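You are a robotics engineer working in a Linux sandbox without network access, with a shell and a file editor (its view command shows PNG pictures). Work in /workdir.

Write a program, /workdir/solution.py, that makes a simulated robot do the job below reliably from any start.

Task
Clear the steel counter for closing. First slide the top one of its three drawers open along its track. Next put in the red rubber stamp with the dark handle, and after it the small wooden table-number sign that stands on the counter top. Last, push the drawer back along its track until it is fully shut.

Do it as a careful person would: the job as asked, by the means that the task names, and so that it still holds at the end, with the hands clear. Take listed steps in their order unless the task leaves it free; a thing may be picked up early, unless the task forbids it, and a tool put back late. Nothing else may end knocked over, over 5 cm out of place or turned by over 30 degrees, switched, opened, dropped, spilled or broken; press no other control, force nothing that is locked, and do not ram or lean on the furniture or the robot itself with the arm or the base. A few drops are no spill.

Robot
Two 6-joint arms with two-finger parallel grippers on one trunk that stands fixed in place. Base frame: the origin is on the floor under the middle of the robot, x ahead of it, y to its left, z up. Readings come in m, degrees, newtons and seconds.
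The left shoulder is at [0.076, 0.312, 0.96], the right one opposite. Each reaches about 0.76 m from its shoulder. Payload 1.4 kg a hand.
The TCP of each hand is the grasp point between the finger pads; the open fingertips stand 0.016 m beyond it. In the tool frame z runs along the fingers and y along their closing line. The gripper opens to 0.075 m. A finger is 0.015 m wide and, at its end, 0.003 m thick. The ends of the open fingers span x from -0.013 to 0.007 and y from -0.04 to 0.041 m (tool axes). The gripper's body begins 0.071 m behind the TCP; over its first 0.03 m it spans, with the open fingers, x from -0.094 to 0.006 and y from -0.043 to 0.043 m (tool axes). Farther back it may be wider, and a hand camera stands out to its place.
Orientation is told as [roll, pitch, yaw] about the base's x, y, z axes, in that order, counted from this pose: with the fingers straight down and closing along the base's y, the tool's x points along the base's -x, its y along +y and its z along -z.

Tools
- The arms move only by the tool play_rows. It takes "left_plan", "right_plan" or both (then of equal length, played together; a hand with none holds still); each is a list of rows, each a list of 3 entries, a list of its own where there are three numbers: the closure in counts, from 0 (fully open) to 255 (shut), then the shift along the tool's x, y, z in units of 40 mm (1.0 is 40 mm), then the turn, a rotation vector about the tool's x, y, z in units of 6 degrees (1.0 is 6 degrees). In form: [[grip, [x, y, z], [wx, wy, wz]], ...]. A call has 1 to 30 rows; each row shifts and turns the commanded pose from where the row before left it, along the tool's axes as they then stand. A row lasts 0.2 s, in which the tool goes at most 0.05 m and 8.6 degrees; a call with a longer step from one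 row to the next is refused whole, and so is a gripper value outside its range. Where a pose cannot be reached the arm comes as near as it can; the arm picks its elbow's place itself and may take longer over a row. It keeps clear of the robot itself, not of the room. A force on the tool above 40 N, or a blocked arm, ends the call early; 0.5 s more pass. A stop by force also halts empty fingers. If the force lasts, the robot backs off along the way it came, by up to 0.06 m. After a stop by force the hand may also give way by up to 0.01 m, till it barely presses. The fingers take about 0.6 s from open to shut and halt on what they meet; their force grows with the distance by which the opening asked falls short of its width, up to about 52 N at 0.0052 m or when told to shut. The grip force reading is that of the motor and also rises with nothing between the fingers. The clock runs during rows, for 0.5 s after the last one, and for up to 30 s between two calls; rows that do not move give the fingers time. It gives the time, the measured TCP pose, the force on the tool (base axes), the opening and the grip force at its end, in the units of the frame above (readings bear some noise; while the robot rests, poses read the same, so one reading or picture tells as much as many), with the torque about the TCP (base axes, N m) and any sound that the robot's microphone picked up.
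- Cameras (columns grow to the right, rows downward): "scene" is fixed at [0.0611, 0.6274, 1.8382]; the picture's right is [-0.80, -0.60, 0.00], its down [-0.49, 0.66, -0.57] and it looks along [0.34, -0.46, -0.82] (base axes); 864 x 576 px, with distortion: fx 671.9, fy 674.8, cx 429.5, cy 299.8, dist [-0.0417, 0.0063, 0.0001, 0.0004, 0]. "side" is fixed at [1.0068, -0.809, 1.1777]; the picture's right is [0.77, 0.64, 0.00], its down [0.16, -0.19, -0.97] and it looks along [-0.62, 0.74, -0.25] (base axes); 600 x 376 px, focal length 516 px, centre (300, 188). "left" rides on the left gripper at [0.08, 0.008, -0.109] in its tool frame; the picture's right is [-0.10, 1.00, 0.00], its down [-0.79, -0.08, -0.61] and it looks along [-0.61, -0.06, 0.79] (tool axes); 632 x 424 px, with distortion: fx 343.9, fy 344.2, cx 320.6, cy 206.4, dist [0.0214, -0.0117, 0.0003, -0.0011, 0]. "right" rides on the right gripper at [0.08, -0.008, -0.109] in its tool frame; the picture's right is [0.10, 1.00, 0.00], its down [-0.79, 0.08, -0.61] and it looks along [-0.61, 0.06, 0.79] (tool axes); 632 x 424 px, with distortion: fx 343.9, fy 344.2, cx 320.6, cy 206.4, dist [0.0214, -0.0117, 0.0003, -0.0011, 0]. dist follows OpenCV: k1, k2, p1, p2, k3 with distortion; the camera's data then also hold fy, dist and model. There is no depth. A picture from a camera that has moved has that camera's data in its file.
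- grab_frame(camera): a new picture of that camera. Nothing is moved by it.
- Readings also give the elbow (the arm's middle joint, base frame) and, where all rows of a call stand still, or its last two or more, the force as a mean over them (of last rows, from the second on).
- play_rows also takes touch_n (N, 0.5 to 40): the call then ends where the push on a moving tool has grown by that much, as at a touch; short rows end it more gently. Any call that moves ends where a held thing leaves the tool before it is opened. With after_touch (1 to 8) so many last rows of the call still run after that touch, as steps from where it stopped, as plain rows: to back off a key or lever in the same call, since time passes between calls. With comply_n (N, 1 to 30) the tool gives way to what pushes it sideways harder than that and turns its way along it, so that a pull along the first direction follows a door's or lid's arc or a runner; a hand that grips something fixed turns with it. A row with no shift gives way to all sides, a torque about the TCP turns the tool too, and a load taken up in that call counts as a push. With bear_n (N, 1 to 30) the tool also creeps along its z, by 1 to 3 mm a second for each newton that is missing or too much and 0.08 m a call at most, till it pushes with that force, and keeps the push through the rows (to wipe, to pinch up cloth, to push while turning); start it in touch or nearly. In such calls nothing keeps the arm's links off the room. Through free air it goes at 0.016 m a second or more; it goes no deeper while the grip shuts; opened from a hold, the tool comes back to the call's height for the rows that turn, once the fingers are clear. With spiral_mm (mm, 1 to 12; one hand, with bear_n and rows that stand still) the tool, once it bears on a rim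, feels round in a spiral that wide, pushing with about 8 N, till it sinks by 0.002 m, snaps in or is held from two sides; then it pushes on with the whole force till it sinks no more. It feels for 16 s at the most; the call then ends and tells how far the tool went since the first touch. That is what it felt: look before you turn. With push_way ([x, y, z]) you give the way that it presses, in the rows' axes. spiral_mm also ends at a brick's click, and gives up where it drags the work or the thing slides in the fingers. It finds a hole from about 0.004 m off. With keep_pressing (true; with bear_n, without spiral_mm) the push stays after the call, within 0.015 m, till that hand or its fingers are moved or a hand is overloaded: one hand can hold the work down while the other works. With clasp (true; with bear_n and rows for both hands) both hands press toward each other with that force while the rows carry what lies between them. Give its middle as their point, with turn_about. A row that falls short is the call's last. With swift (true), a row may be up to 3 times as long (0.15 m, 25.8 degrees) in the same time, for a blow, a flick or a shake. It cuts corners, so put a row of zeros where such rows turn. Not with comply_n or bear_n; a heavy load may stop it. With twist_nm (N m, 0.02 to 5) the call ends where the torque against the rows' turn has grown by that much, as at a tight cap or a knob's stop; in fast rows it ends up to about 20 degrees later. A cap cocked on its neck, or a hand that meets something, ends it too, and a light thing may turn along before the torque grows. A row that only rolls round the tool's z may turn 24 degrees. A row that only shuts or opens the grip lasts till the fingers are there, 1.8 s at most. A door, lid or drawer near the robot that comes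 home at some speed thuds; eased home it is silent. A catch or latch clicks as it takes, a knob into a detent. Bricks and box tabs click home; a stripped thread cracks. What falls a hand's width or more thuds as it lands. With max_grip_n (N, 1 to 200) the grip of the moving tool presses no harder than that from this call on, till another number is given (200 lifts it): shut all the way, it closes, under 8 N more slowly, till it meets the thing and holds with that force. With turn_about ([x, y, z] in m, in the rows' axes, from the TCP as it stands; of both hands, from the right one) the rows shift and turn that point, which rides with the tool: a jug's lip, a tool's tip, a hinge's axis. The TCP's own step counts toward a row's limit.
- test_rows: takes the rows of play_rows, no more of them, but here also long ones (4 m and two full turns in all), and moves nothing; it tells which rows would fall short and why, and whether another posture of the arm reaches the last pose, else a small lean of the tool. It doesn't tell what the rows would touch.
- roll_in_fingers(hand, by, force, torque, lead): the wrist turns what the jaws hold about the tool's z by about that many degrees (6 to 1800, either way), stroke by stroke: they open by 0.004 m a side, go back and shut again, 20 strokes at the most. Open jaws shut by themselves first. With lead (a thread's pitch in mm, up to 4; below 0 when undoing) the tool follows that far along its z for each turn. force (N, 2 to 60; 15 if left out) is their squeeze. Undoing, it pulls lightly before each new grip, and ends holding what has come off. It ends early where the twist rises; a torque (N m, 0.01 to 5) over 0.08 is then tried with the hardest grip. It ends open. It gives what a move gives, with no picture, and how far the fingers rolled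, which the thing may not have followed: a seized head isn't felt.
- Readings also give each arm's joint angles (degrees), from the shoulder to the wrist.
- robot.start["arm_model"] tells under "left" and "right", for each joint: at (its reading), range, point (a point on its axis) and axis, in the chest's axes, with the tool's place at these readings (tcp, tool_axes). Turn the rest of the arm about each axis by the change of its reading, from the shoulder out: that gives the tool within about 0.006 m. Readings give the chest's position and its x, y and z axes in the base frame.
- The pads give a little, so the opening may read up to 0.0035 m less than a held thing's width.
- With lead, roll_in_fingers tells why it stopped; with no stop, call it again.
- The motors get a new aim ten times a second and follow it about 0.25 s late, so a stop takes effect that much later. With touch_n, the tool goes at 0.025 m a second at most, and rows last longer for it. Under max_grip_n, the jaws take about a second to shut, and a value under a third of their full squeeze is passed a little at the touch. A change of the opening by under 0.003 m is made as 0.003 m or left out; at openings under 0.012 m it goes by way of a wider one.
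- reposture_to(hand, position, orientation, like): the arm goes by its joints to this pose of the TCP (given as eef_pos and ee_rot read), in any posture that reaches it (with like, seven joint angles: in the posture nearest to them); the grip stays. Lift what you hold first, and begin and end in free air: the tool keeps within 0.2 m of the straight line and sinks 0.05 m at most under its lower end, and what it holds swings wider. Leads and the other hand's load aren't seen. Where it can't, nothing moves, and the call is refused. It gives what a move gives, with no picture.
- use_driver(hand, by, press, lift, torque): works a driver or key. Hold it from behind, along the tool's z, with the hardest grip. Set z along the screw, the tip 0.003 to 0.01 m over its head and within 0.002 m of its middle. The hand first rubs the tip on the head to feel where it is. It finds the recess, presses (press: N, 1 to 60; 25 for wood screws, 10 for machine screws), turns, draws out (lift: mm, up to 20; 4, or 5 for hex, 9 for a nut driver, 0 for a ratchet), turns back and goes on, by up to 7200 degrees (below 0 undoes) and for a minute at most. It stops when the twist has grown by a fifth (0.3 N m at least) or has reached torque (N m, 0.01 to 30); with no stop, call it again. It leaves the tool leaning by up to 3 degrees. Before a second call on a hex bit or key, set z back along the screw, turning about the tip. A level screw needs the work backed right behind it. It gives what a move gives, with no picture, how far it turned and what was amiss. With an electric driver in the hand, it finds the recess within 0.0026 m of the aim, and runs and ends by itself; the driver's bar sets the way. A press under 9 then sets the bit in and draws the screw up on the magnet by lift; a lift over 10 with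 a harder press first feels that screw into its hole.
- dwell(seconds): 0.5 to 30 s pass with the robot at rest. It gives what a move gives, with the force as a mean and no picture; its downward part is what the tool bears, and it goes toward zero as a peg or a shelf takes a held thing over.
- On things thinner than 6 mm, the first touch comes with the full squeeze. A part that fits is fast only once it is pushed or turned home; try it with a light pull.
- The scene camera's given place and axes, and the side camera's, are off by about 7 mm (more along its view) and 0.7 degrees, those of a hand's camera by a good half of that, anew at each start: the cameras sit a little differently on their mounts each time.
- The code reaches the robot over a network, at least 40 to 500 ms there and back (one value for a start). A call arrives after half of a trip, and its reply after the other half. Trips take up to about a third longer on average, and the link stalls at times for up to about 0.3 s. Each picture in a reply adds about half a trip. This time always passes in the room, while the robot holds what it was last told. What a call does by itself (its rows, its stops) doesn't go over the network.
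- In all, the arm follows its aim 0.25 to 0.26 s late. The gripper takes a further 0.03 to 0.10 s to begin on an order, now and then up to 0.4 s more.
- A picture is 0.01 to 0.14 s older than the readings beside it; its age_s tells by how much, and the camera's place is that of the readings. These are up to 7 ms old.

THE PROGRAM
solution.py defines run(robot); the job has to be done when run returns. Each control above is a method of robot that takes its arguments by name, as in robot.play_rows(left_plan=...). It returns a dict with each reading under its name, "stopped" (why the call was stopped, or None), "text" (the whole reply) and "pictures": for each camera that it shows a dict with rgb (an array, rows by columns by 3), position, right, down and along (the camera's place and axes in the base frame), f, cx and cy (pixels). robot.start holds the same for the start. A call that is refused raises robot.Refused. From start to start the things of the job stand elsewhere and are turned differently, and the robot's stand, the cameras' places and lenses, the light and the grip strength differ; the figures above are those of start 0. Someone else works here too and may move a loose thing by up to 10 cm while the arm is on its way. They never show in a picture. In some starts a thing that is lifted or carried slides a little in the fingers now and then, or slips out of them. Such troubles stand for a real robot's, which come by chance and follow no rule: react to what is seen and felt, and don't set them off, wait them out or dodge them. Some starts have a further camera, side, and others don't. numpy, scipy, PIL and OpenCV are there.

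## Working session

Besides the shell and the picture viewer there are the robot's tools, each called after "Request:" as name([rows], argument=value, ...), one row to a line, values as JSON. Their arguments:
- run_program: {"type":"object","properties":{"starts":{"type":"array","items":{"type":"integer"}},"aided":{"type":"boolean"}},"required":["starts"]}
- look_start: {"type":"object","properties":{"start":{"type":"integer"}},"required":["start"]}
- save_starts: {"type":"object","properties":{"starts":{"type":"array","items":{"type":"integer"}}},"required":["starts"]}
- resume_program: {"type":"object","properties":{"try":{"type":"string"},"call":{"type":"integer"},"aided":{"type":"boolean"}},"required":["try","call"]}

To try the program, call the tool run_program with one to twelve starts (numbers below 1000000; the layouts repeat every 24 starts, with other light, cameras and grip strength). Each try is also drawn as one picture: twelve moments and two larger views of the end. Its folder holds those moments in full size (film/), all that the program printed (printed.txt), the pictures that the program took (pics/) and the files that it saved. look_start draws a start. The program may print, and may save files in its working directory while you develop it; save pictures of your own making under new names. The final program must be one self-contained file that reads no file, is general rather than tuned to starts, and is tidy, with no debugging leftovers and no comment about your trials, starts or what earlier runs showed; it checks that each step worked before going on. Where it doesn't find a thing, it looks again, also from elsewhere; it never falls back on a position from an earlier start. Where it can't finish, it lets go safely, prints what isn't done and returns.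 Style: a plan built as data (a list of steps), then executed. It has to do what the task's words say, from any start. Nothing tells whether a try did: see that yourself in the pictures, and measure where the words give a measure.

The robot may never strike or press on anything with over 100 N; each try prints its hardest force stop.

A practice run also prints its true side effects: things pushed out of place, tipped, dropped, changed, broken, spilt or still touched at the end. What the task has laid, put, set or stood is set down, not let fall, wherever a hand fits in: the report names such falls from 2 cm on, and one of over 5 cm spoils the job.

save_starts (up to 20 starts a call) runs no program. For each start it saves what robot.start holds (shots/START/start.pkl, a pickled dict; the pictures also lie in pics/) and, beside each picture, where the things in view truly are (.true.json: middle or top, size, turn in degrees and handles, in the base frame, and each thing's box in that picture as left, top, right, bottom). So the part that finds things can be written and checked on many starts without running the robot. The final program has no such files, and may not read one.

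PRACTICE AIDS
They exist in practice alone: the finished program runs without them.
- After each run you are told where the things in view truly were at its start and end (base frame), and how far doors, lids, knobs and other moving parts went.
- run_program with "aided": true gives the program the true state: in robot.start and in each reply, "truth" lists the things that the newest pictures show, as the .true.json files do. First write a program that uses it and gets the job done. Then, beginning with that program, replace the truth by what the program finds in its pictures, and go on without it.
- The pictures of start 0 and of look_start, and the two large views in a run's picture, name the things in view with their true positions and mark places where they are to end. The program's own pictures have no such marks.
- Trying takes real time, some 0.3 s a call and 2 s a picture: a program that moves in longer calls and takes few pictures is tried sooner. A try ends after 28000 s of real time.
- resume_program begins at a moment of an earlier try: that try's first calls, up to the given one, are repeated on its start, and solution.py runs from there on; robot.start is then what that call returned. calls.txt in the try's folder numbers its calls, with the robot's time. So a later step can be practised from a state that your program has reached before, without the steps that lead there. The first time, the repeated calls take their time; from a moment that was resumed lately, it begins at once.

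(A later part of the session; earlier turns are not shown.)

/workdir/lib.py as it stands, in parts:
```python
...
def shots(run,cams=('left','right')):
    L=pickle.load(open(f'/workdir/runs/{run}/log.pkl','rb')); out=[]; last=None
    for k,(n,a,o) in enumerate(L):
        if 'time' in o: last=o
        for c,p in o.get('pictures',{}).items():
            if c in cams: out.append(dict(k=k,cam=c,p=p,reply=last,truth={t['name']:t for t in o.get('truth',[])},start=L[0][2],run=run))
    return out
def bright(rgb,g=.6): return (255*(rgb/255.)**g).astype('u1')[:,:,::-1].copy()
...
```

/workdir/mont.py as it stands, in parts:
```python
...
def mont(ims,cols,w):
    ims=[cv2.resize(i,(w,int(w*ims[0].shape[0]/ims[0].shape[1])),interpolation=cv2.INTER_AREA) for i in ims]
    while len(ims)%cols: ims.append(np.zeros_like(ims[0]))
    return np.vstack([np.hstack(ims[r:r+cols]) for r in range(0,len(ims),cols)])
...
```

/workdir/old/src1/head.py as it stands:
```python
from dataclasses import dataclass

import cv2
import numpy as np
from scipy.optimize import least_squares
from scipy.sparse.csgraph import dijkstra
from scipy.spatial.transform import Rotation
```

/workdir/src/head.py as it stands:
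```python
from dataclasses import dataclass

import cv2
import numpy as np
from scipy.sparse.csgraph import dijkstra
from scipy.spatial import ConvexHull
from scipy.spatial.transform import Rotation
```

```bash
cd /workdir && cat src/c_arm.py src/d_counter.py
```

```text
# ---------------------------------------------------------------- arm kinematics and paths

FULL_OPENING = 0.075
MARGIN = np.radians(4)  # the least room that a planned pose leaves to a joint's end


def beads(a, b, radius, count):
    return np.c_[np.linspace(a, b, count), np.full(count, radius)]


PLATE = box([-0.09, -0.45, 0.79], [0.165, 0.45, 0.85])
TRUNK = [PLATE, box([-0.09, -0.09, 0], [0.09, 0.09, 0.8]), box([-0.09, -0.04, 0.8], [0.0, 0.04, 1.8])]
UPPER_ARM = np.vstack([beads([0, 0, 0.03], [0, 0, 0.21], 0.042, 5), [[0, 0, 0.264, 0.055]]])
FOREARM = np.vstack([beads([0, 0, 0.06], [0.2, 0, 0.06], 0.036, 6), [[0.245, 0, 0.06, 0.042]]])
WRIST = np.array([[0.04, 0, 0.04, 0.03], [0.074, 0, 0.045, 0.036], [0.074, 0, 0.07, 0.036]])
PALM = np.vstack([
    beads([-0.044, 0, -0.17], [-0.044, 0, -0.115], 0.032, 3),
    np.c_[grid([-0.078, -0.044, -0.01], [-0.03, 0, 0.03], [-0.083]), np.full(9, 0.02)],
    beads([0.0, 0, -0.14], [0.06, 0, -0.128], 0.012, 4), [[0.088, 0, -0.12, 0.024]]])
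FINGER = np.array([  # y counts from the pad
    [0.002, 0.001, 0.012, 0.005], [-0.007, 0.001, 0.012, 0.005], [0.001, 0.002, 0.0, 0.006],
    [-0.011, 0.002, 0.0, 0.006], [0.0, 0.004, -0.015, 0.007], [-0.02, 0.004, -0.015, 0.007],
    [-0.002, 0.007, -0.033, 0.01], [-0.03, 0.007, -0.033, 0.01], [-0.004, 0.011, -0.058, 0.014],
    [-0.03, 0.011, -0.058, 0.014], [-0.055, 0.011, -0.058, 0.014], [-0.085, 0.013, -0.066, 0.014]])


def hand_spheres(opening):
    finger = FINGER + [0, opening / 2, 0, 0]
    return np.vstack([PALM, finger, finger * [1, -1, 1, 1]])


class Kinematics:
    """Closed-form kinematics of one arm: a yaw, three pitches, a side swing and a roll.

    An error is [six joint offsets, a shift]; the offsets leave the grasp point true at HOME.
    """

    AHEAD = np.array([[0.0, 0, 1], [0, 1, 0], [-1, 0, 0]])
    HOME = np.radians([0, 27, 3, 60, 0, 0])
    EXACT = np.zeros(9)

    def __init__(self, model, chest):
        joints = [0, 1, 3, 4, 5, 6]
        point, axis = np.array(model["point"])[joints], np.array(model["axis"])[joints]
        centre = point[4] + axis[4] * ((point[5] - point[4]) @ axis[4])
        self.base = np.r_[point[0, :2], point[1, 2]] + chest
        self.offset = norm((point[1] - point[0])[:2])
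        self.upper, self.fore = norm(point[2] - point[1]), norm(point[3] - point[2])
        self.wrist = norm(centre - point[3])
        self.grasp = np.array(model["tool_axes"]) @ (model["tcp"] - centre)
        turn = np.arccos(unit(point[2] - point[1]) @ unit(point[3] - point[2]))
        self.square = turn - np.radians(model["at"][3] - 90)  # the elbow's turn where it reads 90
        self.limits = np.radians(np.array(model["range"])[joints] - [[0], [0], [90], [0], [90], [0]])
        self.limits[0] = np.radians([-140, 140])
        self.limits[2, 0] = np.radians(12) - self.square  # clear of the stretched elbow
        self.error = self.EXACT

    def chain(self, q, base):
        upper = pose(rot(2, q[..., 0]), base) @ pose(rot(1, q[..., 1]), [self.offset, 0, 0])
        fore = upper @ pose(rot(1, q[..., 2]), [0, 0, self.upper])
        wrist = fore @ pose(rot(1, q[..., 3]), rot(1, self.square) @ UP * self.fore)
        hand = wrist @ pose(rot(2, q[..., 4]) @ rot(0, q[..., 5]) @ self.AHEAD, [self.wrist, 0, 0])
        return upper, fore, wrist, hand @ pose(p=self.grasp)

    def foot(self, error):
        true, read = (self.chain(self.HOME + e[..., :6], self.base)[3] for e in (error, self.EXACT))
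        return self.base + (read - true)[..., :3, 3] + error[..., 6:9]

    def links(self, q, error=None):
        """Frames of the upper arm, forearm, wrist and tool at the motors' angles."""
        error = self.error if error is None else error
        return self.chain(q + error[..., :6], self.foot(error))

    def tool(self, q, error=None):
        return self.links(q, error)[3]

    def solve(self, T, error=None):
        """The motors' angles for tool poses."""
        error = self.error if error is None else error
        w = place_of(T, -self.grasp) - self.foot(error)
        yaw = np.arctan2(w[..., 1], w[..., 0])
        M = rot(2, -yaw) @ T[..., :3, :3] @ self.AHEAD.T
        pitch = np.arctan2(-M[..., 2, 0], M[..., 0, 0])
        out = norm(w[..., :2]) - self.offset - self.wrist * np.cos(pitch)
        rise = w[..., 2] + self.wrist * np.sin(pitch)
        a, b, c = self.upper, self.fore, np.hypot(out, rise)
        shoulder = np.arctan2(out, rise) - np.arccos(np.clip((a * a + c * c - b * b) / (2 * a * c), -1, 1))
        elbow = np.arccos(np.clip((c * c - a * a - b * b) / (2 * a * b), -1, 1)) - self.square
        swing, roll = np.arcsin(np.clip(M[..., 1, 0], -1, 1)), np.arctan2(-M[..., 1, 2], M[..., 1, 1])
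        return np.stack([yaw, shoulder, elbow, pitch - shoulder - elbow, swing, roll], -1) - error[:6]

    def room(self, q):
        """The least angle that is left to a joint's end."""
        return np.minimum(q - self.limits[:, 0], self.limits[:, 1] - q).min(-1)

    def spheres(self, q, in_hand):
        parts = [UPPER_ARM, FOREARM, WRIST, in_hand]
        centres = np.concatenate([apply(T, s[:, :3]) for T, s in zip(self.links(q), parts)], -2)
        return centres, np.concatenate([s[:, 3] for s in parts])

    def clearance(self, q, in_hand, obstacles):
        """The least distance of the arm from obstacles, the trunk and its own foot."""
        centres, radii = self.spheres(q, in_hand)
        gaps = [(box_distance(centres, o) - radii).min(-1) for o in obstacles + TRUNK]
        outer = len(UPPER_ARM) + len(FOREARM)
        for k in range(4):
            apart = norm(centres[..., outer:, :] - centres[..., k:k + 1, :])
            gaps.append((apart - radii[outer:]).min(-1) - radii[k])
        gaps.append((norm(centres[..., outer:, :] - self.base + 0.06 * UP) - radii[outer:]).min(-1) - 0.06)
        return np.min(gaps, 0)

    def route(self, start, goal, in_hand, obstacles):
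        """Tool poses along a free way between two postures, or None."""
        ends = np.array([start, goal])
        end_gaps = self.clearance(ends, in_hand, obstacles)

        def leg(a, b):
            return np.linspace(a, b, 2 + int(np.abs(b - a).max() / 0.035))

        def is_free(q, wanted):
            from_ends = np.abs(q[:, None] - ends).max(-1)
            needed = np.minimum(wanted, (end_gaps - 0.003 + 0.06 * from_ends).min(-1))
            return self.clearance(q, in_hand, obstacles) >= needed

        for wanted, spread in ((0.035, 0.25), (0.025, 0.45), (0.012, 0.7)):
            nodes = start + RNG.choice([0, 0.3, 0.7, 1], (240, 1)) * (goal - start)
            nodes = nodes + RNG.normal(size=nodes.shape) * RNG.random((240, 1)) * spread * [1, 1, 1, 1.5, 1, 1]
            nodes = np.clip(nodes, self.limits[:, 0] + MARGIN, self.limits[:, 1] - MARGIN)
            nodes = np.vstack([ends, nodes[is_free(nodes, wanted)]])
            cost = norm((nodes[:, None] - nodes) * [1, 1, 1, 0.6, 0.5, 0.3]) + 0.05
            passed = set()
            for _ in range(300):
                total, after = dijkstra(cost, indices=1, return_predecessors=True)
                if np.isinf(total[0]):
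                    break
                chain = [0]
                while chain[-1] != 1:
                    chain.append(after[chain[-1]])
                for a, b in zip(chain, chain[1:]):
                    if (a, b) not in passed and not is_free(leg(nodes[a], nodes[b]), wanted).all():
                        cost[a, b] = cost[b, a] = np.inf
                        break
                    passed.add((a, b))
                else:
                    return self.tool(np.vstack([leg(nodes[a], nodes[b]) for a, b in zip(chain, chain[1:])]))
        return None


def between(A, B, shares):
    """Poses on the straight way from A to B."""
    shares = np.asarray(shares, float)[:, None]
    R = A[:3, :3] @ rotm(shares * rotv(A[:3, :3].T @ B[:3, :3]))
    return pose(R, A[:3, 3] + shares * (B[:3, 3] - A[:3, 3]))


def paced(poses, step):
    """One pose a row along a chain of poses, starting and ending gently."""
    poses = np.array(poses)
    moves = inverse(poses[:-1]) @ poses[1:]
    rows = np.maximum(norm(moves[:, :3, 3]) / step, norm(rotv(moves[:, :3, :3])) / min(0.12, 5 * step))
    marks = np.r_[0, np.cumsum(rows + 1e-6)]
    count = int(marks[-1] + 2.2)
    speeds = np.minimum(1, 0.4 * np.minimum(np.arange(1, count + 1), np.arange(count, 0, -1)))
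    at = np.interp(np.cumsum(speeds) / speeds.sum() * marks[-1], marks, np.arange(len(poses)))
    index = np.minimum(at.astype(int), len(poses) - 2)
    return np.array([between(poses[k], poses[k + 1], [s - k])[0] for k, s in zip(index, at)])


# ---------------------------------------------------------------- the counter
# Its frame: on the floor under the middle of the shut top handle, with u along the front, to the
# right of one who faces it, and v into the counter. The drawer's frame slides out with the drawer.

TOP, UNDERSIDE = 0.88, 0.849
END, EDGE, FRONT, BACK, LENGTH = -0.2355, 0.0165, 0.031, 0.715, 1.6
HALF_FRONT, PANEL, PANEL_TOP, WALL = 0.222, 0.018, 0.846, 0.013
BAR_Z, BAR_HALF, BAR_WIDTH = 0.795, 0.08, 0.011
FLOOR, RIM, HALF_INSIDE, TRAVEL = 0.713, 0.825, 0.19, 0.46
GAPS_Z, DOORS_U, LOWER_BARS_Z = (0.687, 0.456), (0.225, 0.535, 0.844), (0.635, 0.405)
OUTWARD = np.array([0.0, -1.0, 0.0])


def drawer_frame(counter, slid):
    return counter @ pose(p=np.multiply.outer(slid, OUTWARD))


def counter_boxes(counter):
    return [box([END, EDGE, UNDERSIDE], [LENGTH, BACK, TOP], counter),
            box([-HALF_FRONT, FRONT, 0], [LENGTH, BACK, FLOOR - 0.02], counter),
            box([-HALF_FRONT, FRONT, 0], [-HALF_INSIDE, BACK, TOP], counter),
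            box([HALF_INSIDE, FRONT, 0], [LENGTH, BACK, TOP], counter)]


def drawer_boxes(drawer):
    return [box([-HALF_FRONT, FRONT, GAPS_Z[0]], [HALF_FRONT, FRONT + PANEL, PANEL_TOP], drawer),
            box([-HALF_INSIDE - WALL, FRONT, 0.7], [-HALF_INSIDE, 0.62, RIM], drawer),
            box([HALF_INSIDE, FRONT, 0.7], [HALF_INSIDE + WALL, 0.62, RIM], drawer),
            box([-HALF_INSIDE, FRONT, 0.69], [HALF_INSIDE, 0.62, FLOOR], drawer)]


def handle_box(drawer):
    return box([-0.088, -0.006, BAR_Z - 0.006], [0.088, FRONT, BAR_Z + 0.006], drawer)


def other_handles(counter):
    return [box([-0.09, -0.006, 0.3], [0.09, FRONT, 0.642], counter),
            box([0.32, -0.006, 0.77], [LENGTH, FRONT, 0.81], counter)]


def free_travel(counter, gap):
    """How far the drawer can come out and still keep a gap to the robot's trunk."""
    slid = np.arange(0, TRAVEL, 0.002)
    front = np.linspace([-HALF_FRONT, FRONT, 0.82], [HALF_FRONT, FRONT, 0.82], 16)
    near = box_distance(apply(drawer_frame(counter, slid), [*front, BAR_Z * UP]), PLATE).min(-1) < gap
    return slid[np.argmax(near)] if near.any() else TRAVEL


@dataclass
class Edge:
    """A straight feature: an edge, a gap or a rod, seen only from the side that it faces."""
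    start: tuple
    end: tuple
    half_width: float = 0.0
    faces: tuple = None
    slides: bool = False


def counter_edges(slid):
    def bar(z, slides):
        ends = [(side * BAR_HALF, 0.01, z) for side in (-1, 1)]
        rods = [((0.01 - BAR_HALF, 0, z), (BAR_HALF - 0.01, 0, z))] + [(e, (e[0], FRONT, z)) for e in ends]
        return [Edge(a, b, BAR_WIDTH / 2, None if slides and is_open else OUTWARD, slides) for a, b in rods]

    is_open = slid > 0.03
    edges = [Edge((END, v, TOP), (0.9, v, TOP)) for v in (EDGE, BACK)]
    edges += [Edge((END, EDGE, TOP), (END, BACK, TOP)),
              Edge((END, EDGE, UNDERSIDE), (0.9, EDGE, UNDERSIDE), faces=OUTWARD),
              Edge((-HALF_FRONT, FRONT, 0.2), (-HALF_FRONT, FRONT, GAPS_Z[0]), faces=OUTWARD)]
    edges += [Edge((-HALF_FRONT, FRONT, z), (HALF_FRONT, FRONT, z), 0.0015, OUTWARD) for z in GAPS_Z]
    edges += [Edge((u, FRONT, 0.2), (u, FRONT, 0.84), 0.0015, OUTWARD) for u in DOORS_U]
    edges += bar(BAR_Z, True) + [edge for z in LOWER_BARS_Z for edge in bar(z, False)]
    if is_open:
        edges += [Edge((-HALF_FRONT, v, z), (HALF_FRONT, v, z), faces=faces, slides=True) for v, z, faces in (
            (FRONT, PANEL_TOP, None), (FRONT + PANEL, PANEL_TOP, UP), (FRONT, GAPS_Z[0] + 0.0015, OUTWARD))]
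        for s in (-1, 1):
            edges += [Edge((s * HALF_FRONT, FRONT, 0.69), (s * HALF_FRONT, FRONT, PANEL_TOP), 0, OUTWARD, True)]
            edges += [Edge((s * u, FRONT + PANEL, z), (s * u, FRONT + slid, z), 0, UP, True)
                      for u, z in ((HALF_INSIDE, RIM), (HALF_INSIDE + WALL, RIM), (HALF_INSIDE, FLOOR))]
    return edges
```

```bash
cd /workdir && cat src/e_lines.py src/f_things.py
```

```text
# ---------------------------------------------------------------- fitting known edges

def sample_edges(view, frame, slid, edges, solids, border):
    """Points on the edges that a camera can see, as rows of [point, direction, half width, slides, weight]."""
    eye, rows = place_of(inverse(frame), view.eye), []
    for edge in edges:
        points = line_points(edge.start, edge.end, 0.002)
        out = points + edge.slides * slid * OUTWARD
        pixels, depth = view.project(apply(frame, out))
        shown = (depth > 0.03) & (np.abs(pixels - view.centre) < view.centre + border).all(1)
        if edge.faces is not None:
            shown &= unit(eye - out) @ edge.faces > 0.2
        for solid in solids:
            shown &= entry(eye, out, solid, 0.002) > 1
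        run = np.cumsum(np.r_[0, norm(np.diff(pixels, axis=0))] * shown) // 8
        points = points[shown & np.r_[False, np.diff(run) > 0]]
        rest = [*unit(np.subtract(edge.end, edge.start)), edge.half_width, edge.slides, 1 / (1 + len(points) / 4)]
        rows.append(np.c_[points, np.tile(rest, (len(points), 1))])
    return np.vstack(rows)


def fit_edges(view, frames, edges, solids, mean, cov):
    """Updates a Gaussian estimate by the edges in a picture; also tells how well they match.

    frames(x) gives the edges' frame and how far the sliding ones are out.
    """
    def placed(x, dots):
        frame, slid = frames(x)
        points = dots[:, :3] + np.multiply.outer(slid, dots[:, 7:8] * OUTWARD)
        return apply(frame, points), turned(frame, dots[:, 3:6])

    def evidence(x, dots, blur):
        points, directions = placed(x, dots)
        aside = dots[:, 6:7] * unit(np.cross(points - view.eye, directions)) * np.resize([1, -1], len(dots))[:, None]
        return view.lines_at(points + aside, directions, blur).mean(-1)

    def sensitivity(x, dots):
        pixels = view.project(placed(x + np.vstack([0 * x, 1e-3 * root.T]), dots)[0])[0]
        return pixels[0], (pixels[1:] - pixels[0]) / 1e-3

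    root = np.linalg.cholesky(cov + 1e-12 * np.eye(len(cov)))
    dots = sample_edges(view, *frames(mean), edges, solids, 30)
    if len(dots) < 25:
        return mean, cov, 0.0
    modes, spread, _ = np.linalg.svd(sensitivity(mean, dots)[1].reshape(len(mean), -1), full_matrices=False)
    modes, spread = modes[:, :7].T, spread[:7] / np.sqrt(len(dots))
    pool = RNG.normal(size=(2400 if spread[0] > 6 else 400, len(spread))) * 1.2
    for blur in (6, 2.5, 1):
        if blur == 1 or blur < 1.2 * spread[0]:
            pool, _ = climb(lambda z: evidence(mean + z @ modes @ root.T, dots, blur) - 0.002 * dot(z, z),
                            pool, np.minimum(1.5 * blur / spread, 0.7), rounds=7)
    z = pool[0] @ modes
    dots = sample_edges(view, *frames(mean + root @ z), edges, solids, 0)
    dots = dots[view.shows(placed(mean + root @ z, dots)[0])]
    if len(dots) < 20:
        return mean, cov, 0.0
    for reach in (4, 3, 2.5):
        points, directions = placed(mean + root @ z, dots)
        pixels, change = sensitivity(mean + root @ z, dots)
        found, across, good = view.snap(points, directions, dots[:, 6], reach)
        miss, J = dot(found - pixels, across), dot(change, across)
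        noise = np.hypot(0.5, (0.0006 + 0.1 * dots[:, 6]) * view.focal[0] / norm(points - view.eye))
        weight = good * dots[:, 8] / noise ** 2 / (1 + (miss / (0.4 * reach)) ** 2) ** 2
        information = J * weight @ J.T + np.eye(len(z))
        z = z + np.linalg.solve(information, J * weight @ miss - z)
    quality = evidence(mean + root @ z, dots, 1) - 0.001 * max(0, z @ z - 16)
    return mean + root @ z, root @ np.linalg.solve(information, root.T), quality


def finger_edges(name, opening):
    """Edges of a hand that show in its own camera, in the tool's frame."""
    outline = [(0.0065, 0.0025, 0.016), (0.008, 0.0075, -0.016), (0.009, 0.0235, -0.0565)]
    lines = np.array([*zip(outline, outline[1:]), ((-0.0077, 0, 0.0108), (-0.0436, 0, -0.0412)),
                      ((0.0075, 0, 0.0065), (0.009, 0.0016, -0.0505))]) + [0, opening / 2, 0]
    rack = np.array([[0.0096, opening / 2 - 0.008, -0.0657], [0.0096, opening / 2 - 0.032, -0.0657]])
    return [Edge(*line) for line in (*lines, *lines * [1, -1, 1], rack * [1, 1 if name == "left" else -1, 1])]


def hide_own_hand(view, tool, opening):
    finger = np.array([[0.008, 0, 0.017], [0.008, 0.004, 0.017], [-0.006, 0, 0.017], [0.01, 0.025, -0.056],
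                       [0.01, 0.025, -0.08], [0.01, 0, -0.08], [-0.075, 0, -0.08]]) + [0, opening / 2, 0]
    for part in (finger, finger * [1, -1, 1], grid([-0.09, 0.011], [-0.06, 0.06], [-0.063, -0.1])):
        view.hide_hull(apply(tool, part), 4)


def fit_mount(view, tool, name, opening):
    """Where a hand's camera truly sits in the tool's frame, judged by its fingers, and how surely."""
    def frames(x):
        return nudge(x, view.eye) @ tool, np.zeros(x.shape[:-1])
    x, _, quality = fit_edges(view, frames, finger_edges(name, opening), [], np.zeros(6), np.eye(6) * 0.0035 ** 2)
    return inverse(frames(x)[0]) @ view.pose, quality


class Belief:
    """One Gaussian estimate of the counter's place, the drawer's travel and the errors of arms and cameras."""

    SLID = 3
    ERRORS = {"left": slice(4, 16), "right": slice(16, 28), "scene": slice(28, 34), "side": slice(34, 40)}
    OFFSETS = np.radians([0.5, 0.4, 0.4, 2.8, 2.4, 2.6])
    PLAY = np.repeat([0.0025, 0.006], 3)  # shift of a hand and turn of its camera; both change with posture
    MOUNT = np.repeat([0.005, 0.008], 3)
    GOOD = 0.19  # the least quality of a fit that is believed

    def __init__(self, place):
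        self.mean = np.r_[place, np.zeros(37)]
        hand = np.r_[self.OFFSETS, self.PLAY]
        self.cov = np.diag(np.r_[0.025, 0.025, 0.04, 0.0005, hand, hand, self.MOUNT, self.MOUNT] ** 2)

    @property
    def counter(self):
        return level_pose(self.mean)

    @property
    def slid(self):
        return self.mean[self.SLID]

    @property
    def drawer(self):
        return drawer_frame(self.counter, self.slid)

    def set_slid(self, slid, spread):
        self.mean[self.SLID] = slid
        self.cov[self.SLID] = self.cov[:, self.SLID] = 0
        self.cov[self.SLID, self.SLID] = spread ** 2

    def forget_play(self, name, share):
        play = np.r_[self.ERRORS[name]][6:]
        self.mean[play] *= 1 - share
        self.cov[play] *= 1 - share
        self.cov[:, play] *= 1 - share
        self.cov[play, play] += self.PLAY ** 2 * (1 - (1 - share) ** 2)

    def update(self, name, view, camera):
        """Learns from a picture; camera(errors) gives the true pose of its camera. Tells the fit's quality."""
        def frames(x):
            return view.pose @ inverse(camera(x[..., self.ERRORS[name]])) @ level_pose(x), x[..., self.SLID]
        solids = counter_boxes(np.eye(4)) + drawer_boxes(drawer_frame(np.eye(4), self.slid))
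        mean, cov, quality = fit_edges(view, frames, counter_edges(self.slid), solids, self.mean, self.cov)
        if quality > self.GOOD:
            self.mean, self.cov = mean, cov
        view.pose = camera(self.mean[self.ERRORS[name]])
        return quality


def counter_candidates(views):
    """Places [x, y, yaw] within the robot's reach where the shut counter would match the pictures."""
    edges = [e for e in counter_edges(0) if norm(np.subtract(e.end, e.start)) > 0.1]
    lines = [line_points(e.start, e.end, 0.07 if e.faces is not None else 0.04) for e in edges]
    points = np.vstack(lines)
    owners = [e for e, line in zip(edges, lines) for _ in line]
    directions = unit([np.subtract(e.end, e.start) for e in owners])
    on_front = np.array([e.faces is not None for e in owners])
    brink = line_points([END, EDGE, TOP], [0.7, EDGE, TOP], 0.05)

    def score(x, blur):
        frame, total = level_pose(x), 0
        for view in views:
            facing = place_of(inverse(frame), view.eye)[:, 1:2] < -0.1
            found = view.lines_at(apply(frame, points), turned(frame, directions), blur) - View.UNSEEN
            beyond, within = (view.grain_at(apply(frame, brink + out * OUTWARD)) for out in (0.018, -0.018))
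            total = total + (found * (facing | ~on_front)).mean(1) + 0.12 * (beyond * ~facing - within).mean(1)
        return total

    places = grid(np.arange(0.3, 0.8, 0.022), np.arange(-0.5, 0.5, 0.022), np.radians(np.arange(-135, 136, 3.5)))
    places = places[place_of(inverse(level_pose(places)), np.zeros(3))[:, 1] < 0.15]  # the robot isn't behind it
    rough = distinct(places, in_parts(lambda x: score(x, 7), places), [0.05, 0.05, 0.1], 30)
    fine = [climb(lambda x: score(x, 3), start, [0.015, 0.015, 0.03], rounds=6, keep=6) for start in rough]
    return distinct(np.array([f[0][0] for f in fine]), np.array([f[1][0] for f in fine]), [0.04, 0.04, 0.08], 5)


# ---------------------------------------------------------------- the things
# A thing's frame: in the middle of its sole, with x along its long side and z up.

def block(x, y, low, high):
    return grid([-x / 2, x / 2], [-y / 2, y / 2], [low, high])


def lathed(sides, *rings):
    angles = np.arange(sides) * 2 * np.pi / sides
    return np.array([[r * np.cos(a), r * np.sin(a), z] for r, z in rings for a in angles])


class Shape:
    """A thing made of convex parts, each red or not."""

    def __init__(self, *parts):
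        self.vertices = np.vstack([vertices for vertices, _ in parts])
        self.middle = (self.vertices.min(0) + self.vertices.max(0)) / 2
        self.boxes = [box(vertices.min(0), vertices.max(0)) for vertices, _ in parts]
        self.is_red = np.array([red for _, red in parts])
        rows = []
        for part, (vertices, _) in enumerate(parts):
            hull = ConvexHull(vertices)
            for a, others in enumerate(hull.neighbors):
                for b in others[others > a]:
                    normals = hull.equations[[a, b], :3]
                    ends = vertices[np.intersect1d(hull.simplices[a], hull.simplices[b])]
                    if normals[0] @ normals[1] < 0.999:
                        points = line_points(*ends, 0.007)
                        run = unit(np.cross(*normals)) * norm(ends[1] - ends[0]) / len(points)
                        rows += [np.r_[point, run, normals.ravel(), part] for point in points]
        self.points, self.runs, *self.normals, part = np.split(np.array(rows), [3, 6, 9, 12], 1)
        self.part = part[:, 0].astype(int)

    def outline(self, eyes):
        """The edge points on the outline from each eye: eye's index, point's index, sense of rotation."""
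        first, second = (eyes @ n.T > dot(n, self.points) for n in self.normals)
        which, index = np.nonzero(first != second)
        free = np.ones(len(which), bool)
        for part, solid in enumerate(self.boxes):
            at = entry(eyes[which], self.points[index], solid)
            is_backdrop = (at > 1) & (self.is_red[self.part[index]] != self.is_red[part])
            free &= (self.part[index] == part) | np.isinf(at) | is_backdrop
        return which[free], index[free], np.where(first[which, index], 1.0, -1.0)[free]

    def match(self, view, poses, blur):
        """How well its outline lies on the picture at each pose, from 0 to 1; blur is in metres."""
        which, index, sense = self.outline(place_of(inverse(poses), view.eye))
        R = poses[which, :3, :3]
        points = np.einsum("nij,nj->ni", R, self.points[index]) + poses[which, :3, 3]
        pixels, depth = view.project(points)
        run = view.project(points + np.einsum("nij,nj->ni", R, self.runs[index]))[0] - pixels
        along = unit(run) * sense[:, None]
        inward = along[:, ::-1] * [1, -1]
        row, col, seen = view.cells(pixels)
        red, light = (m[row, col] for m in view.slope_map(blur * view.focal[0] / max(np.median(depth), 0.05)))
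        redder, step = dot(red, inward), np.abs(dot(light, inward)) - np.abs(dot(light, along))
        dark = np.maximum(0.75 * step - 0.25 * dot(light, inward), -redder) - 0.5 * np.maximum(redder, 0)
        evidence = np.where(self.is_red[self.part[index]], 0.65 * redder + 0.35 * step, 0.8 * dark)
        evidence = np.where(seen & (depth > 0.02), evidence, 0.15)
        length = norm(run)
        return np.bincount(which, evidence * length, len(poses)) / (np.bincount(which, length, len(poses)) + 1e-9)

    def resting(self, R):
        """The pose in which it rests on a level through the origin, its middle above that."""
        return pose(R, -(R @ self.middle) * [1, 1, 0] - (self.vertices @ R[2]).min() * UP)

    def fit(self, view, poses, seeds, steps, spreads):
        """The best of the poses(x), held toward x = 0 by the spreads, and its match."""
        for blur in (0.004, 0.002, 0.0008):
            def score(x):
                return self.match(view, poses(x), blur) - 0.004 * dot(x / spreads, x / spreads)
            seeds, value = climb(score, seeds, np.array(steps) * blur, rounds=5, keep=10)
        return poses(seeds[:1])[0], value[0]


def red_patches(view, z, is_possible):
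    """For each reddish patch of the picture that may be a thing on a level, points on that level."""
    smooth = cv2.GaussianBlur(view.red, (0, 0), 1.2)
    size = int(0.09 * view.focal[0] / max(view.eye[2] - z, 0.15)) | 1
    excess = cv2.morphologyEx(smooth, cv2.MORPH_TOPHAT, np.ones((size, size), np.uint8))
    floor = np.maximum(0.12, 0.4 * cv2.dilate(excess, np.ones((size // 2, size // 2), np.uint8)))
    rows, cols = np.nonzero((excess > floor) & ~view.hidden)
    if not len(rows):
        return []
    points = view.on_level(np.c_[cols, rows], z + RNG.uniform(0.005, 0.04, len(rows)))
    possible = is_possible(points)
    mask = np.zeros(excess.shape, np.uint8)
    mask[rows[possible], cols[possible]] = 1
    labels = cv2.connectedComponents(mask)[1][rows, cols]
    area = (norm(points - view.eye) / view.focal[0]) ** 2 * possible
    weight = np.bincount(labels, area * np.minimum(excess[rows, cols], 0.6))
    return [points[labels == k] for k in np.argsort(-weight)[:5] if weight[k] > 2e-5]


def search(view, shape, rests, z, patches):
    """The best pose of a thing on a level at each patch, with its match."""
    found = []
    for patch in patches:
        for rest in rests:
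            def poses(x):
                return level_pose(x, z + x[:, 3]) @ rest
            near = patch[RNG.integers(len(patch), size=400), :2] + RNG.normal(size=(400, 2)) * 0.008
            seeds = np.c_[near, RNG.uniform(0, 2 * np.pi, 400), np.zeros(400)]
            found.append(shape.fit(view, poses, seeds, [2, 2, 80, 0.7], [np.inf, np.inf, np.inf, 0.003]))
    return found


STAMP = Shape((block(0.048, 0.03, 0.002, 0.021), True),
              (lathed(6, (0.0075, 0.021), (0.007, 0.044)), False),
              (lathed(10, (0.007, 0.044), (0.0143, 0.058), (0.0107, 0.072)), False))
SIGN = Shape((block(0.064, 0.05, 0, 0.008), True), (block(0.058, 0.012, 0.008, 0.083), True))
```

```bash
cd /workdir && cat src/g_hand.py src/h_plan.py lib.py rec.py t5.py
```

```text
# ---------------------------------------------------------------- driving a hand

EYE = np.array([0.08, 0.0, -0.109])  # about where a hand's camera sits in the tool's frame
GAZE = unit([-0.36, 0.0, 0.93])  # its line of sight just over the fingertips


class Setback(Exception):
    """A step didn't work out."""


class Hand:
    """One arm. Its poses are true ones, that is, corrected by the estimated error of its readings."""

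    def __init__(self, robot, name):
        self.robot, self.name = robot, name
        self.arm = Kinematics(robot.start["arm_model"][name], robot.start["chest position"])
        self.read(robot.start)
        self.told = self.reading  # the commanded pose, in the robot's own terms
        self.grip = 0
        self.load = np.zeros((0, 4))  # spheres of what it holds, in the tool's frame
        self.mounts = []
        self.last_look = self.posture

    def read(self, reply):
        turn = Rotation.from_euler("xyz", reply[self.name + "_ee_rot"], degrees=True).as_matrix()
        self.reading = pose(turn @ np.diag([-1, 1, -1]), reply[self.name + "_eef_pos"])
        self.posture = self.arm.solve(self.reading, Kinematics.EXACT)
        self.opening = reply[self.name + "_opening"]

    @property
    def now(self):
        return self.arm.tool(self.posture)

    @property
    def aim(self):
        return self.arm.tool(self.arm.solve(self.told, Kinematics.EXACT))

    @property
    def lag(self):
        return self.aim[:3, 3] - self.now[:3, 3]

    def shape(self):
        return np.vstack([hand_spheres(self.opening), self.load])

    def boxes(self):
        centres, radii = self.arm.spheres(self.posture, np.vstack([PALM, beads([0, 0, -0.04], [0, 0, 0], 0.04, 4)]))
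        return [box(c - r, c + r) for c, r in zip(centres[::2], radii[::2] + 0.01)]

    def camera(self, view):
        """Masks the hand in its camera's picture; gives the camera's true pose as a function of the errors."""
        if len(self.mounts) < 5 and self.opening > 0.04:
            self.mounts.append(fit_mount(view, self.reading, self.name, self.opening))
            view.line_maps.clear()
        mount, posture = max(self.mounts, key=lambda m: m[1])[0], self.posture
        hide_own_hand(view, view.pose @ inverse(mount), self.opening)
        return lambda e: self.arm.tool(posture, e[..., :9]) @ mount @ pose(rotm(e[..., 9:]))

    def play(self, poses, **options):
        """Plays one row for each pose; tells why it ended early, or None."""
        poses = self.arm.tool(self.arm.solve(np.array(poses)), Kinematics.EXACT)
        for first in range(0, len(poses), 30):
            chain = np.array([self.told, *poses[first:first + 30]])
            rows = [[self.grip, (m[:3, 3] / 0.04).tolist(), (np.degrees(rotv(m[:3, :3])) / 6).tolist()]
                    for m in inverse(chain[:-1]) @ chain[1:]]
            reply = self.robot.play_rows(**{self.name + "_plan": rows}, **options)
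            self.read(reply)
            self.told = chain[-1]
            if reply["stopped"] or "out of reach" in reply["text"]:
                self.told = self.reading
                return reply["stopped"] or "out of reach"
        return None

    def set_grip(self, opening, **options):
        self.grip = round(255 * (1 - opening / FULL_OPENING))
        self.play([self.aim], **options)

    def line(self, goal, step=0.02, **options):
        """Goes straight to a pose, keeping the offset by which the soft arm trails its aim."""
        aim = pose(self.aim[:3, :3] @ self.now[:3, :3].T @ goal[:3, :3], goal[:3, 3] + self.lag)
        return self.play(paced([self.aim, aim], step), **options)

    def miss(self, goal):
        return norm(goal[:3, 3] - self.now[:3, 3])

    def settle(self, goal, within=0.002):
        for _ in range(3):
            if self.miss(goal) < within:
                return
            self.line(goal, 0.01)

    def travel(self, goal, obstacles):
        """Goes to a pose through free air."""
        way = self.arm.route(self.posture, self.arm.solve(goal), self.shape(), obstacles)
        if way is None:
            raise Setback(f"the {self.name} arm finds no free way")
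        why = self.play(paced([self.aim, *way[1:]], 0.03))
        if why:
            raise Setback(f"the {self.name} arm stopped on its way: {why}")


# ---------------------------------------------------------------- choosing grips

BAR_OPENING = 0.042  # the jaws' opening on the way onto the handle
BAR_DEPTH = 0.003  # how far the grasp point goes past the middle of the bar


def weakest(*grades):
    """Joins grades (1 is ample, 0 is just possible) so that the worst one counts most."""
    grades = np.minimum(np.array(grades), 1.0)
    return grades.min(0) + 0.15 * grades.mean(0)


def bar_grips(x):
    """Tool poses in the drawer's frame from rows of [dip, slant, place on the bar, side]."""
    dip, slant, place, side = x.T
    along = np.stack([np.sin(slant) * np.cos(dip), np.cos(slant) * np.cos(dip), -np.sin(dip)], -1)
    closing = unit(np.cross(along, [1, 0, 0])) * np.where(side < 0, -1, 1)[:, None]
    at = np.stack([place, 0 * place, 0 * place + BAR_Z], -1)
    return pose(tool_axes(along, closing), at + BAR_DEPTH * along)


def plan_bar_grip(hand, counter, start, end, others):
    """The grade and the tool pose (drawer's frame) for sliding the drawer from start to end."""
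    shape = hand_spheres(BAR_OPENING)
    shape = shape[shape[:, 2] < -0.02]
    stops = [(start, 0.07), (start, 0), ((start + end) / 2, 0), (end, 0), (end, 0.04)]

    def grade(x):
        grips = bar_grips(x)
        grades = [(0.062 - np.abs(x[:, 2])) / 0.035, (1.0 - np.abs(x[:, 1])) / 0.55, (1.25 - np.abs(x[:, 0])) / 0.6]
        for slid, back in stops:
            drawer = drawer_frame(counter, slid)
            q = hand.arm.solve(drawer @ backed(grips, back))
            around = counter_boxes(counter) + drawer_boxes(drawer)[:1] + others
            grades += [(hand.arm.room(q) - MARGIN / 2) / 0.25, (hand.arm.clearance(q, shape, around) - 0.004) / 0.025]
        return weakest(*grades)

    seeds = RNG.uniform([-0.2, -0.9, -0.055, -1], [1.2, 0.9, 0.055, 1], (600, 4))
    best, grades = climb(grade, seeds, [0.15, 0.15, 0.01, 0], rounds=6, keep=12)
    return grades[0], bar_grips(best)[0], best[0]


def plan_look(hand, target, side, distance, obstacles, leeway=0.5):
    """The grade and the tool pose for seeing a target from about one side and distance."""
    across = unit(np.cross(side, [0.3, 0.5, 0.1]))
    base = tool_axes(-np.asarray(side), across)
    shape, here = hand.shape(), hand.posture

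    def poses(x):
        sight = base @ rotm(x[:, :3] * [1, 1, 0]) @ rot(2, x[:, 2])
        R = sight @ tool_axes(GAZE, [0, 1, 0]).T
        return pose(R, target - sight[:, :, 2] * (distance * (1 + x[:, 3:])) - R @ EYE)

    def grade(x):
        T = poses(x)
        q = hand.arm.solve(T)
        eye = place_of(T, EYE)
        ray = eye[:, None] + (target - eye)[:, None] * np.linspace(0, 1 - 0.05 / distance, 12)[:, None]
        open_view = np.min([box_distance(ray, o).min(-1) for o in obstacles], 0)
        off = norm(x[:, :2]) / leeway + np.abs(x[:, 3]) / 0.5
        return weakest((hand.arm.room(q) - MARGIN) / 0.15, open_view / 0.02, 1 - 0.5 * off,
                       (hand.arm.clearance(q, shape, obstacles) - 0.015) / 0.03) - 0.02 * norm(q - here)

    seeds = RNG.uniform([-leeway, -leeway, -np.pi, -0.3], [leeway, leeway, np.pi, 0.4], (800, 4))
    best, grades = climb(grade, seeds, [0.15, 0.15, 0.3, 0.08], rounds=5, keep=10)
    return grades[0], poses(best)[0]
import glob as _g
for _f in ['/workdir/src/head.py']+sorted(_g.glob('/workdir/src/?_*.py')): exec(compile(open(_f).read(),_f,'exec'))
from dev import load,pickle,cframe
from mont import mont
import time,sys
np.set_printoptions(precision=4,suppress=True,linewidth=200)
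class FakeRobot:
    def __init__(s,st): s.start=st
def true_counter(th):
    o,R=cframe(th); return pose(R,o)
def shots(run,cams=('left','right')):
    L=pickle.load(open(f'/workdir/runs/{run}/log.pkl','rb')); out=[]; last=None
    for k,(n,a,o) in enumerate(L):
        if 'time' in o: last=o
        for c,p in o.get('pictures',{}).items():
            if c in cams: out.append(dict(k=k,cam=c,p=p,reply=last,truth={t['name']:t for t in o.get('truth',[])},start=L[0][2],run=run))
    return out
def bright(rgb,g=.6): return (255*(rgb/255.)**g).astype('u1')[:,:,::-1].copy()
def draw_pts(im,v,pts,col=(0,255,0)):
    for p,d in zip(*v.project(pts)):
        if d>0.01 and abs(p).max()<3000: cv2.circle(im,tuple(np.rint(p).astype(int).tolist()),1,col,-1)
    return im
def run_truth(run):
    i=int(run.split('start')[1]); return load(i%24)[1]
def slid_of(s,S):
    c=[x for x in S if x['k']<=s['k'] and 'top counter drawer' in x['truth']]
    t=s['truth'] if 'top counter drawer' in s['truth'] else {t['name']:t for t in s['reply'].get('truth',[])}
    return t['top counter drawer']['now'] if 'top counter drawer' in t else c[-1]['truth']['top counter drawer']['now']
def tool_pose(reply,name): return pose(Rotation.from_euler("xyz", reply[name + "_ee_rot"], degrees=True).as_matrix() @ np.diag([-1,1,-1]), reply[name + "_eef_pos"])
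def xyyaw(C): return np.r_[C[:2,3],np.arctan2(C[1,0],C[0,0])]
def fixed_view(s,c,hands):
    v=View(s['pictures'][c])
    for h in hands: v.hide_spheres(*h.arm.spheres(h.posture,h.shape()))
    return v
import pickle
class Rec:
    def __init__(s,robot):
        s.r=robot; s.log=[('start',{},robot.start)]; s.start=robot.start; s.Refused=robot.Refused
    def __getattr__(s,n):
        f=getattr(s.r,n)
        def g(**k):
            o=f(**k); s.log.append((n,k,o)); return o
        return g
    def save(s): pickle.dump(s.log,open('log.pkl','wb'))
from lib import *
cam=sys.argv[1]; SH={'paid stamp':STAMP,'table number':SIGN}
for i in range(40):
    s,th=load(i); C=true_counter(th); H=[Hand(FakeRobot(s),n) for n in('left','right')]; t=time.time()
    v=fixed_view(s,cam,H)
    P=red_patches(v,TOP,lambda p:box_distance(p,box([END,EDGE,.8],[.3,.45,1],C))<.05); out=[]
    for n,sh in SH.items():
        f=sorted(search(v,sh,[np.eye(4)],TOP,P),key=lambda a:-a[1])
        if n not in th or not f: out.append('-'); continue
        T,q=f[0]; e=(T[:2,3]-th[n]['centre'][:2])*1000; ey=(np.degrees(xyyaw(T)[2])-th[n]['yaw']+90)%180-90
        wrong=[b for a,b in f if norm(a[:2,3]-th[n]['centre'][:2])>.04]
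        out.append('%s q %.2f e (%4.0f,%4.0f,%4.0f) wrong %.2f'%('OK ' if norm(e)<40 else 'BAD',q,*e,ey,max(wrong,default=0)))
    print(i,len(P),'%.1fs'%(time.time()-t),' | '.join(out),flush=True)
```

```bash
cd /workdir && cat dev.py mont.py ex2.py; ls view runs/003_start1 runs/003_start1/pics runs/004_start16/pics; cat runs/003_start1/calls.txt | head -40
```

```text
import pickle, json, glob, numpy as np, cv2
def load(i):
    s=pickle.load(open(f'/workdir/shots/{i}/start.pkl','rb'))
    th={}
    for f in glob.glob(f'/workdir/shots/{i}/pics/*.true.json'):
        for t in json.load(open(f))['things']:
            th.setdefault(t['name'],t)
    return s,th
def cframe(th):
    d=th['top counter drawer']; a=np.array(d['axis'],float); a/=np.linalg.norm(a)
    v=-a; u=np.array([v[1],-v[0],0]); o=np.array(d['handles'][0],float)-a*d['now']; o[2]=0
    return o,np.stack([u,v,[0,0,1]],1)
def proj(p,X):
    R=np.stack([p['right'],p['down'],p['along']]); c=(X-p['position'])@R.T
    z=c[...,2]; x=c[...,0]/z; y=c[...,1]/z
    k1,k2,p1,p2,k3=p.get('dist',np.zeros(5)); r=x*x+y*y; g=1+r*(k1+r*(k2+r*k3))
    xd=x*g+2*p1*x*y+p2*(r+2*x*x); yd=y*g+p1*(r+2*y*y)+2*p2*x*y
    u=p['f']*xd+p['cx']; v=p.get('fy',p['f'])*yd+p['cy']
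    bad=(z<=0.01)|(r>3)
    return np.where(bad,-1e4,u),np.where(bad,-1e4,v)
def warp(p,X):
    u,v=proj(p,X); h,w=p['rgb'].shape[:2]
    return cv2.remap(p['rgb'],u.astype('f4'),v.astype('f4'),cv2.INTER_LINEAR),(u>0)&(u<w-1)&(v>0)&(v<h-1)
import pickle, cv2, numpy as np, sys
def mont(ims,cols,w):
    ims=[cv2.resize(i,(w,int(w*ims[0].shape[0]/ims[0].shape[1])),interpolation=cv2.INTER_AREA) for i in ims]
    while len(ims)%cols: ims.append(np.zeros_like(ims[0]))
    return np.vstack([np.hstack(ims[r:r+cols]) for r in range(0,len(ims),cols)])
if __name__=='__main__':
    for k in range(2):
        ims=[]
        for i in range(12*k,12*k+12):
            s=pickle.load(open(f'shots/{i}/start.pkl','rb'))
            im=s['pictures']['scene']['rgb'][:,:,::-1].copy()
            cv2.putText(im,str(i),(10,40),0,1.3,(0,255,255),3)
            ims.append(im)
        cv2.imwrite(f'view/scene{k}.png',mont(ims,3,640))
np.set_printoptions(precision=4,suppress=True,linewidth=200)
def run(robot):
    r=Rec(robot)
    try: go(r)
    finally: r.save()
def go(robot):
    s=robot.start
    th={t['name']:t for t in s['truth']}
    d=th['top counter drawer']; v=-unit(d['axis']); u=np.array([v[1],-v[0],0]); C=pose(np.stack([u,v,UP],1),np.array(d['handles'][0])*[1,1,0])
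    L,R=Hand(robot,'left'),Hand(robot,'right')
    tb=[box(np.array(th[n]['centre'])-.045,np.array(th[n]['centre'])+.045) for n in('paid stamp','table number')]
    def obs(h,slid): return counter_boxes(C)+drawer_boxes(drawer_frame(C,slid))+[handle_box(drawer_frame(C,slid))]+tb+(L if h is R else R).boxes()
    def look(h,tg,side,dist,slid):
        g,T=plan_look(h,np.array(tg),unit(side),dist,obs(h,slid)); print(h.name,'look',round(g,2))
        if g>0:
            h.travel(T,obs(h,slid)); robot.grab_frame(camera=h.name)
    bar=place_of(C,[0,0.02,.77])
    look(R,bar,C[:3,:3]@[0,-1,.3],.36,0)
    look(R,bar,C[:3,:3]@[-.4,-1,.6],.3,0)
    ft=min(.38,free_travel(C,0.02)); g,G,x=plan_bar_grip(R,C,0,ft,L.boxes())
    R.travel(C@backed(G,.10),obs(R,0)); robot.grab_frame(camera='right')
    R.set_grip(BAR_OPENING); R.line(C@backed(G,.04)); R.settle(C@backed(G,.04)); robot.grab_frame(camera='right')
    R.line(C@G,.01); print('miss',R.miss(C@G)); R.settle(C@G); print('miss',R.miss(C@G)); robot.grab_frame(camera='right')
    R.set_grip(0); print('opening',R.opening)
    print(R.line(drawer_frame(C,ft)@G),R.now[:3,3]-R.aim[:3,3],R.force)
    if ft<.25:
        for k in range(1,7):
            print(R.line(drawer_frame(C,ft+.012*k)@G,.005),R.now[:3,3]-R.aim[:3,3],R.force,[t['now'] for t in robot.log[-1][2]['truth'] if t['name']=='top counter drawer'])
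            if norm(R.now[:3,3]-R.aim[:3,3])>.025: break
        robot.grab_frame(camera='scene'); robot.grab_frame(camera='side')
        R.line(drawer_frame(C,ft)@G)
    R.set_grip(BAR_OPENING); R.line(backed(R.now,.04)); robot.grab_frame(camera='right'); robot.grab_frame(camera='scene')
    for n in('paid stamp','table number'):
        c=np.array(th[n]['centre']); to=unit((L.arm.base-c)*[1,1,0])
        look(L,c,UP+.7*to,.28,ft)
        look(L,c,UP+.5*rotz(.9)@to,.2,ft)
        look(L,c,UP+.5*rotz(-.9)@to,.2,ft)
    c=place_of(drawer_frame(C,ft),[-.08,.2,FLOOR])
    look(L,c,UP-.3*v,.35,ft)
    look(L,c,UP-.3*u,.28,ft)
runs/003_start1:
calls.txt
film
film.png
log.pkl
pics
printed.txt
solution.py

runs/003_start1/pics:
000_left.json
000_left.png
000_right.json
000_right.png
000_scene.json
000_scene.png
000_side.json
000_side.png
005_right.json
005_right.png
008_right.json
008_right.png
010_right.json
010_right.png
012_right.json
012_right.png
018_right.json
018_right.png
019_side.json
019_side.png
022_right.json
022_right.png
028_scene.json
028_scene.png
029_side.json
029_side.png
030_right.json
030_right.png
034_right.json
034_right.png
037_left.json
037_left.png
039_left.json
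039_left.png
041_left.json
041_left.png
044_left.json
044_left.png
046_left.json
046_left.png
047_scene.json
047_scene.png
048_side.json
048_side.png

runs/004_start16/pics:
000_left.json
000_left.png
000_right.json
000_right.png
000_scene.json
000_scene.png
000_side.json
000_side.png
002_right.json
002_right.png
005_right.json
005_right.png
007_right.json
007_right.png
012_right.json
012_right.png
014_right.json
014_right.png
024_scene.json
024_scene.png
025_side.json
025_side.png
029_right.json
029_right.png
030_scene.json
030_scene.png
032_left.json
032_left.png
035_left.json
035_left.png
037_left.json
037_left.png
040_left.json
040_left.png
042_left.json
042_left.png
045_left.json
045_left.png
047_left.json
047_left.png
051_left.json
051_left.png

view:
a.png
b.png
geo.png
left.png
right.png
scene.png
scene0.png
scene1.png
side.png
1 0.8 s play_rows
2 1.7 s play_rows
3 1.8 s test_rows
4 4.3 s play_rows
5 4.4 s grab_frame
6 5.9 s play_rows
7 6.1 s grab_frame
8 7.4 s play_rows
9 7.5 s grab_frame
10 8.7 s play_rows
11 8.8 s grab_frame
12 9.8 s play_rows
13 10.6 s play_rows
14 11.4 s play_rows
15 13.3 s play_rows
16 13.4 s grab_frame
17 13.7 s grab_frame
18 15.0 s play_rows
19 15.8 s play_rows
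20 16.0 s grab_frame
21 17.7 s play_rows
22 19.4 s play_rows
23 21.0 s play_rows
24 22.7 s play_rows
25 22.8 s grab_frame
26 23.1 s grab_frame
27 23.3 s grab_frame
28 25.0 s play_rows
29 25.9 s play_rows
30 27.1 s play_rows
31 27.3 s grab_frame
32 28.2 s play_rows
33 28.3 s grab_frame
34 30.3 s play_rows
35 30.4 s grab_frame
36 31.7 s play_rows
37 31.9 s grab_frame
38 34.2 s play_rows
39 34.4 s grab_frame
40 36.3 s play_rows
```

View /workdir/start0/pics/000_scene.png

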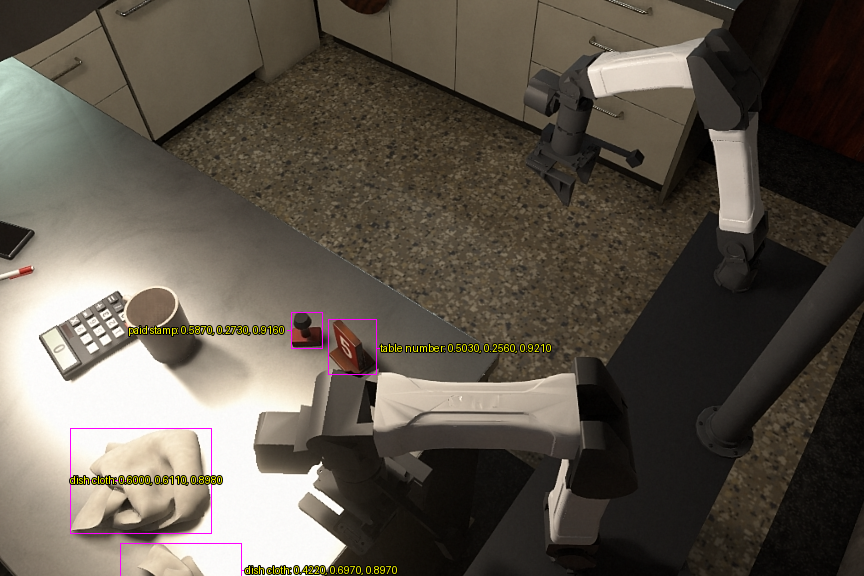

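View /workdir/start0/pics/000_side.png

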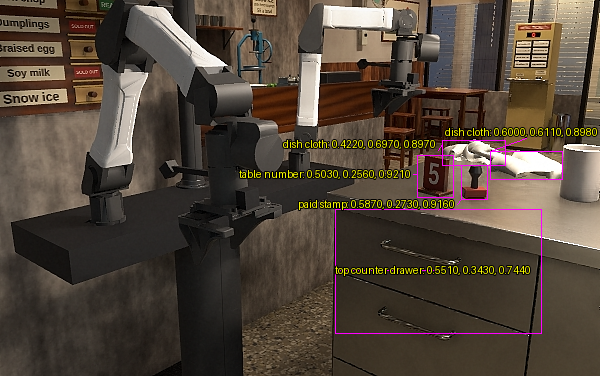

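```bash
cd /workdir && cat > v9.py <<'E'
from lib import *
ims=[]
for run in ['003_start1','004_start16','004_start11','004_start14','004_start3']:
    S=shots(run,('left','scene'))
    S=[s for s in S if s['k']>20]
    print(run,[(s['k'],s['cam']) for s in S])
    for s in S[-2:] if run!='003_start1' else S[-3:-1]:
        ims.append(cv2.resize(bright(s['p']['rgb'],.7),(632,424)))
cv2.imwrite('view/a.png',mont(ims,3,632))
E
python v9.py
```

```text
003_start1 [(25, 'scene'), (33, 'left'), (35, 'left'), (37, 'left'), (39, 'left'), (41, 'left'), (42, 'scene')]
004_start16 [(26, 'scene'), (28, 'left'), (30, 'left'), (32, 'left'), (34, 'left'), (36, 'left'), (38, 'left'), (40, 'left'), (43, 'left')]
004_start11 [(21, 'left'), (23, 'left'), (25, 'left'), (27, 'left'), (29, 'left'), (31, 'left'), (33, 'left'), (36, 'left')]
004_start14 [(21, 'scene'), (23, 'left'), (25, 'left'), (27, 'left'), (29, 'left'), (31, 'left'), (33, 'left'), (35, 'left'), (37, 'left')]
004_start3 [(22, 'left'), (24, 'left'), (26, 'left'), (28, 'left'), (30, 'left'), (32, 'left'), (34, 'left')]
```

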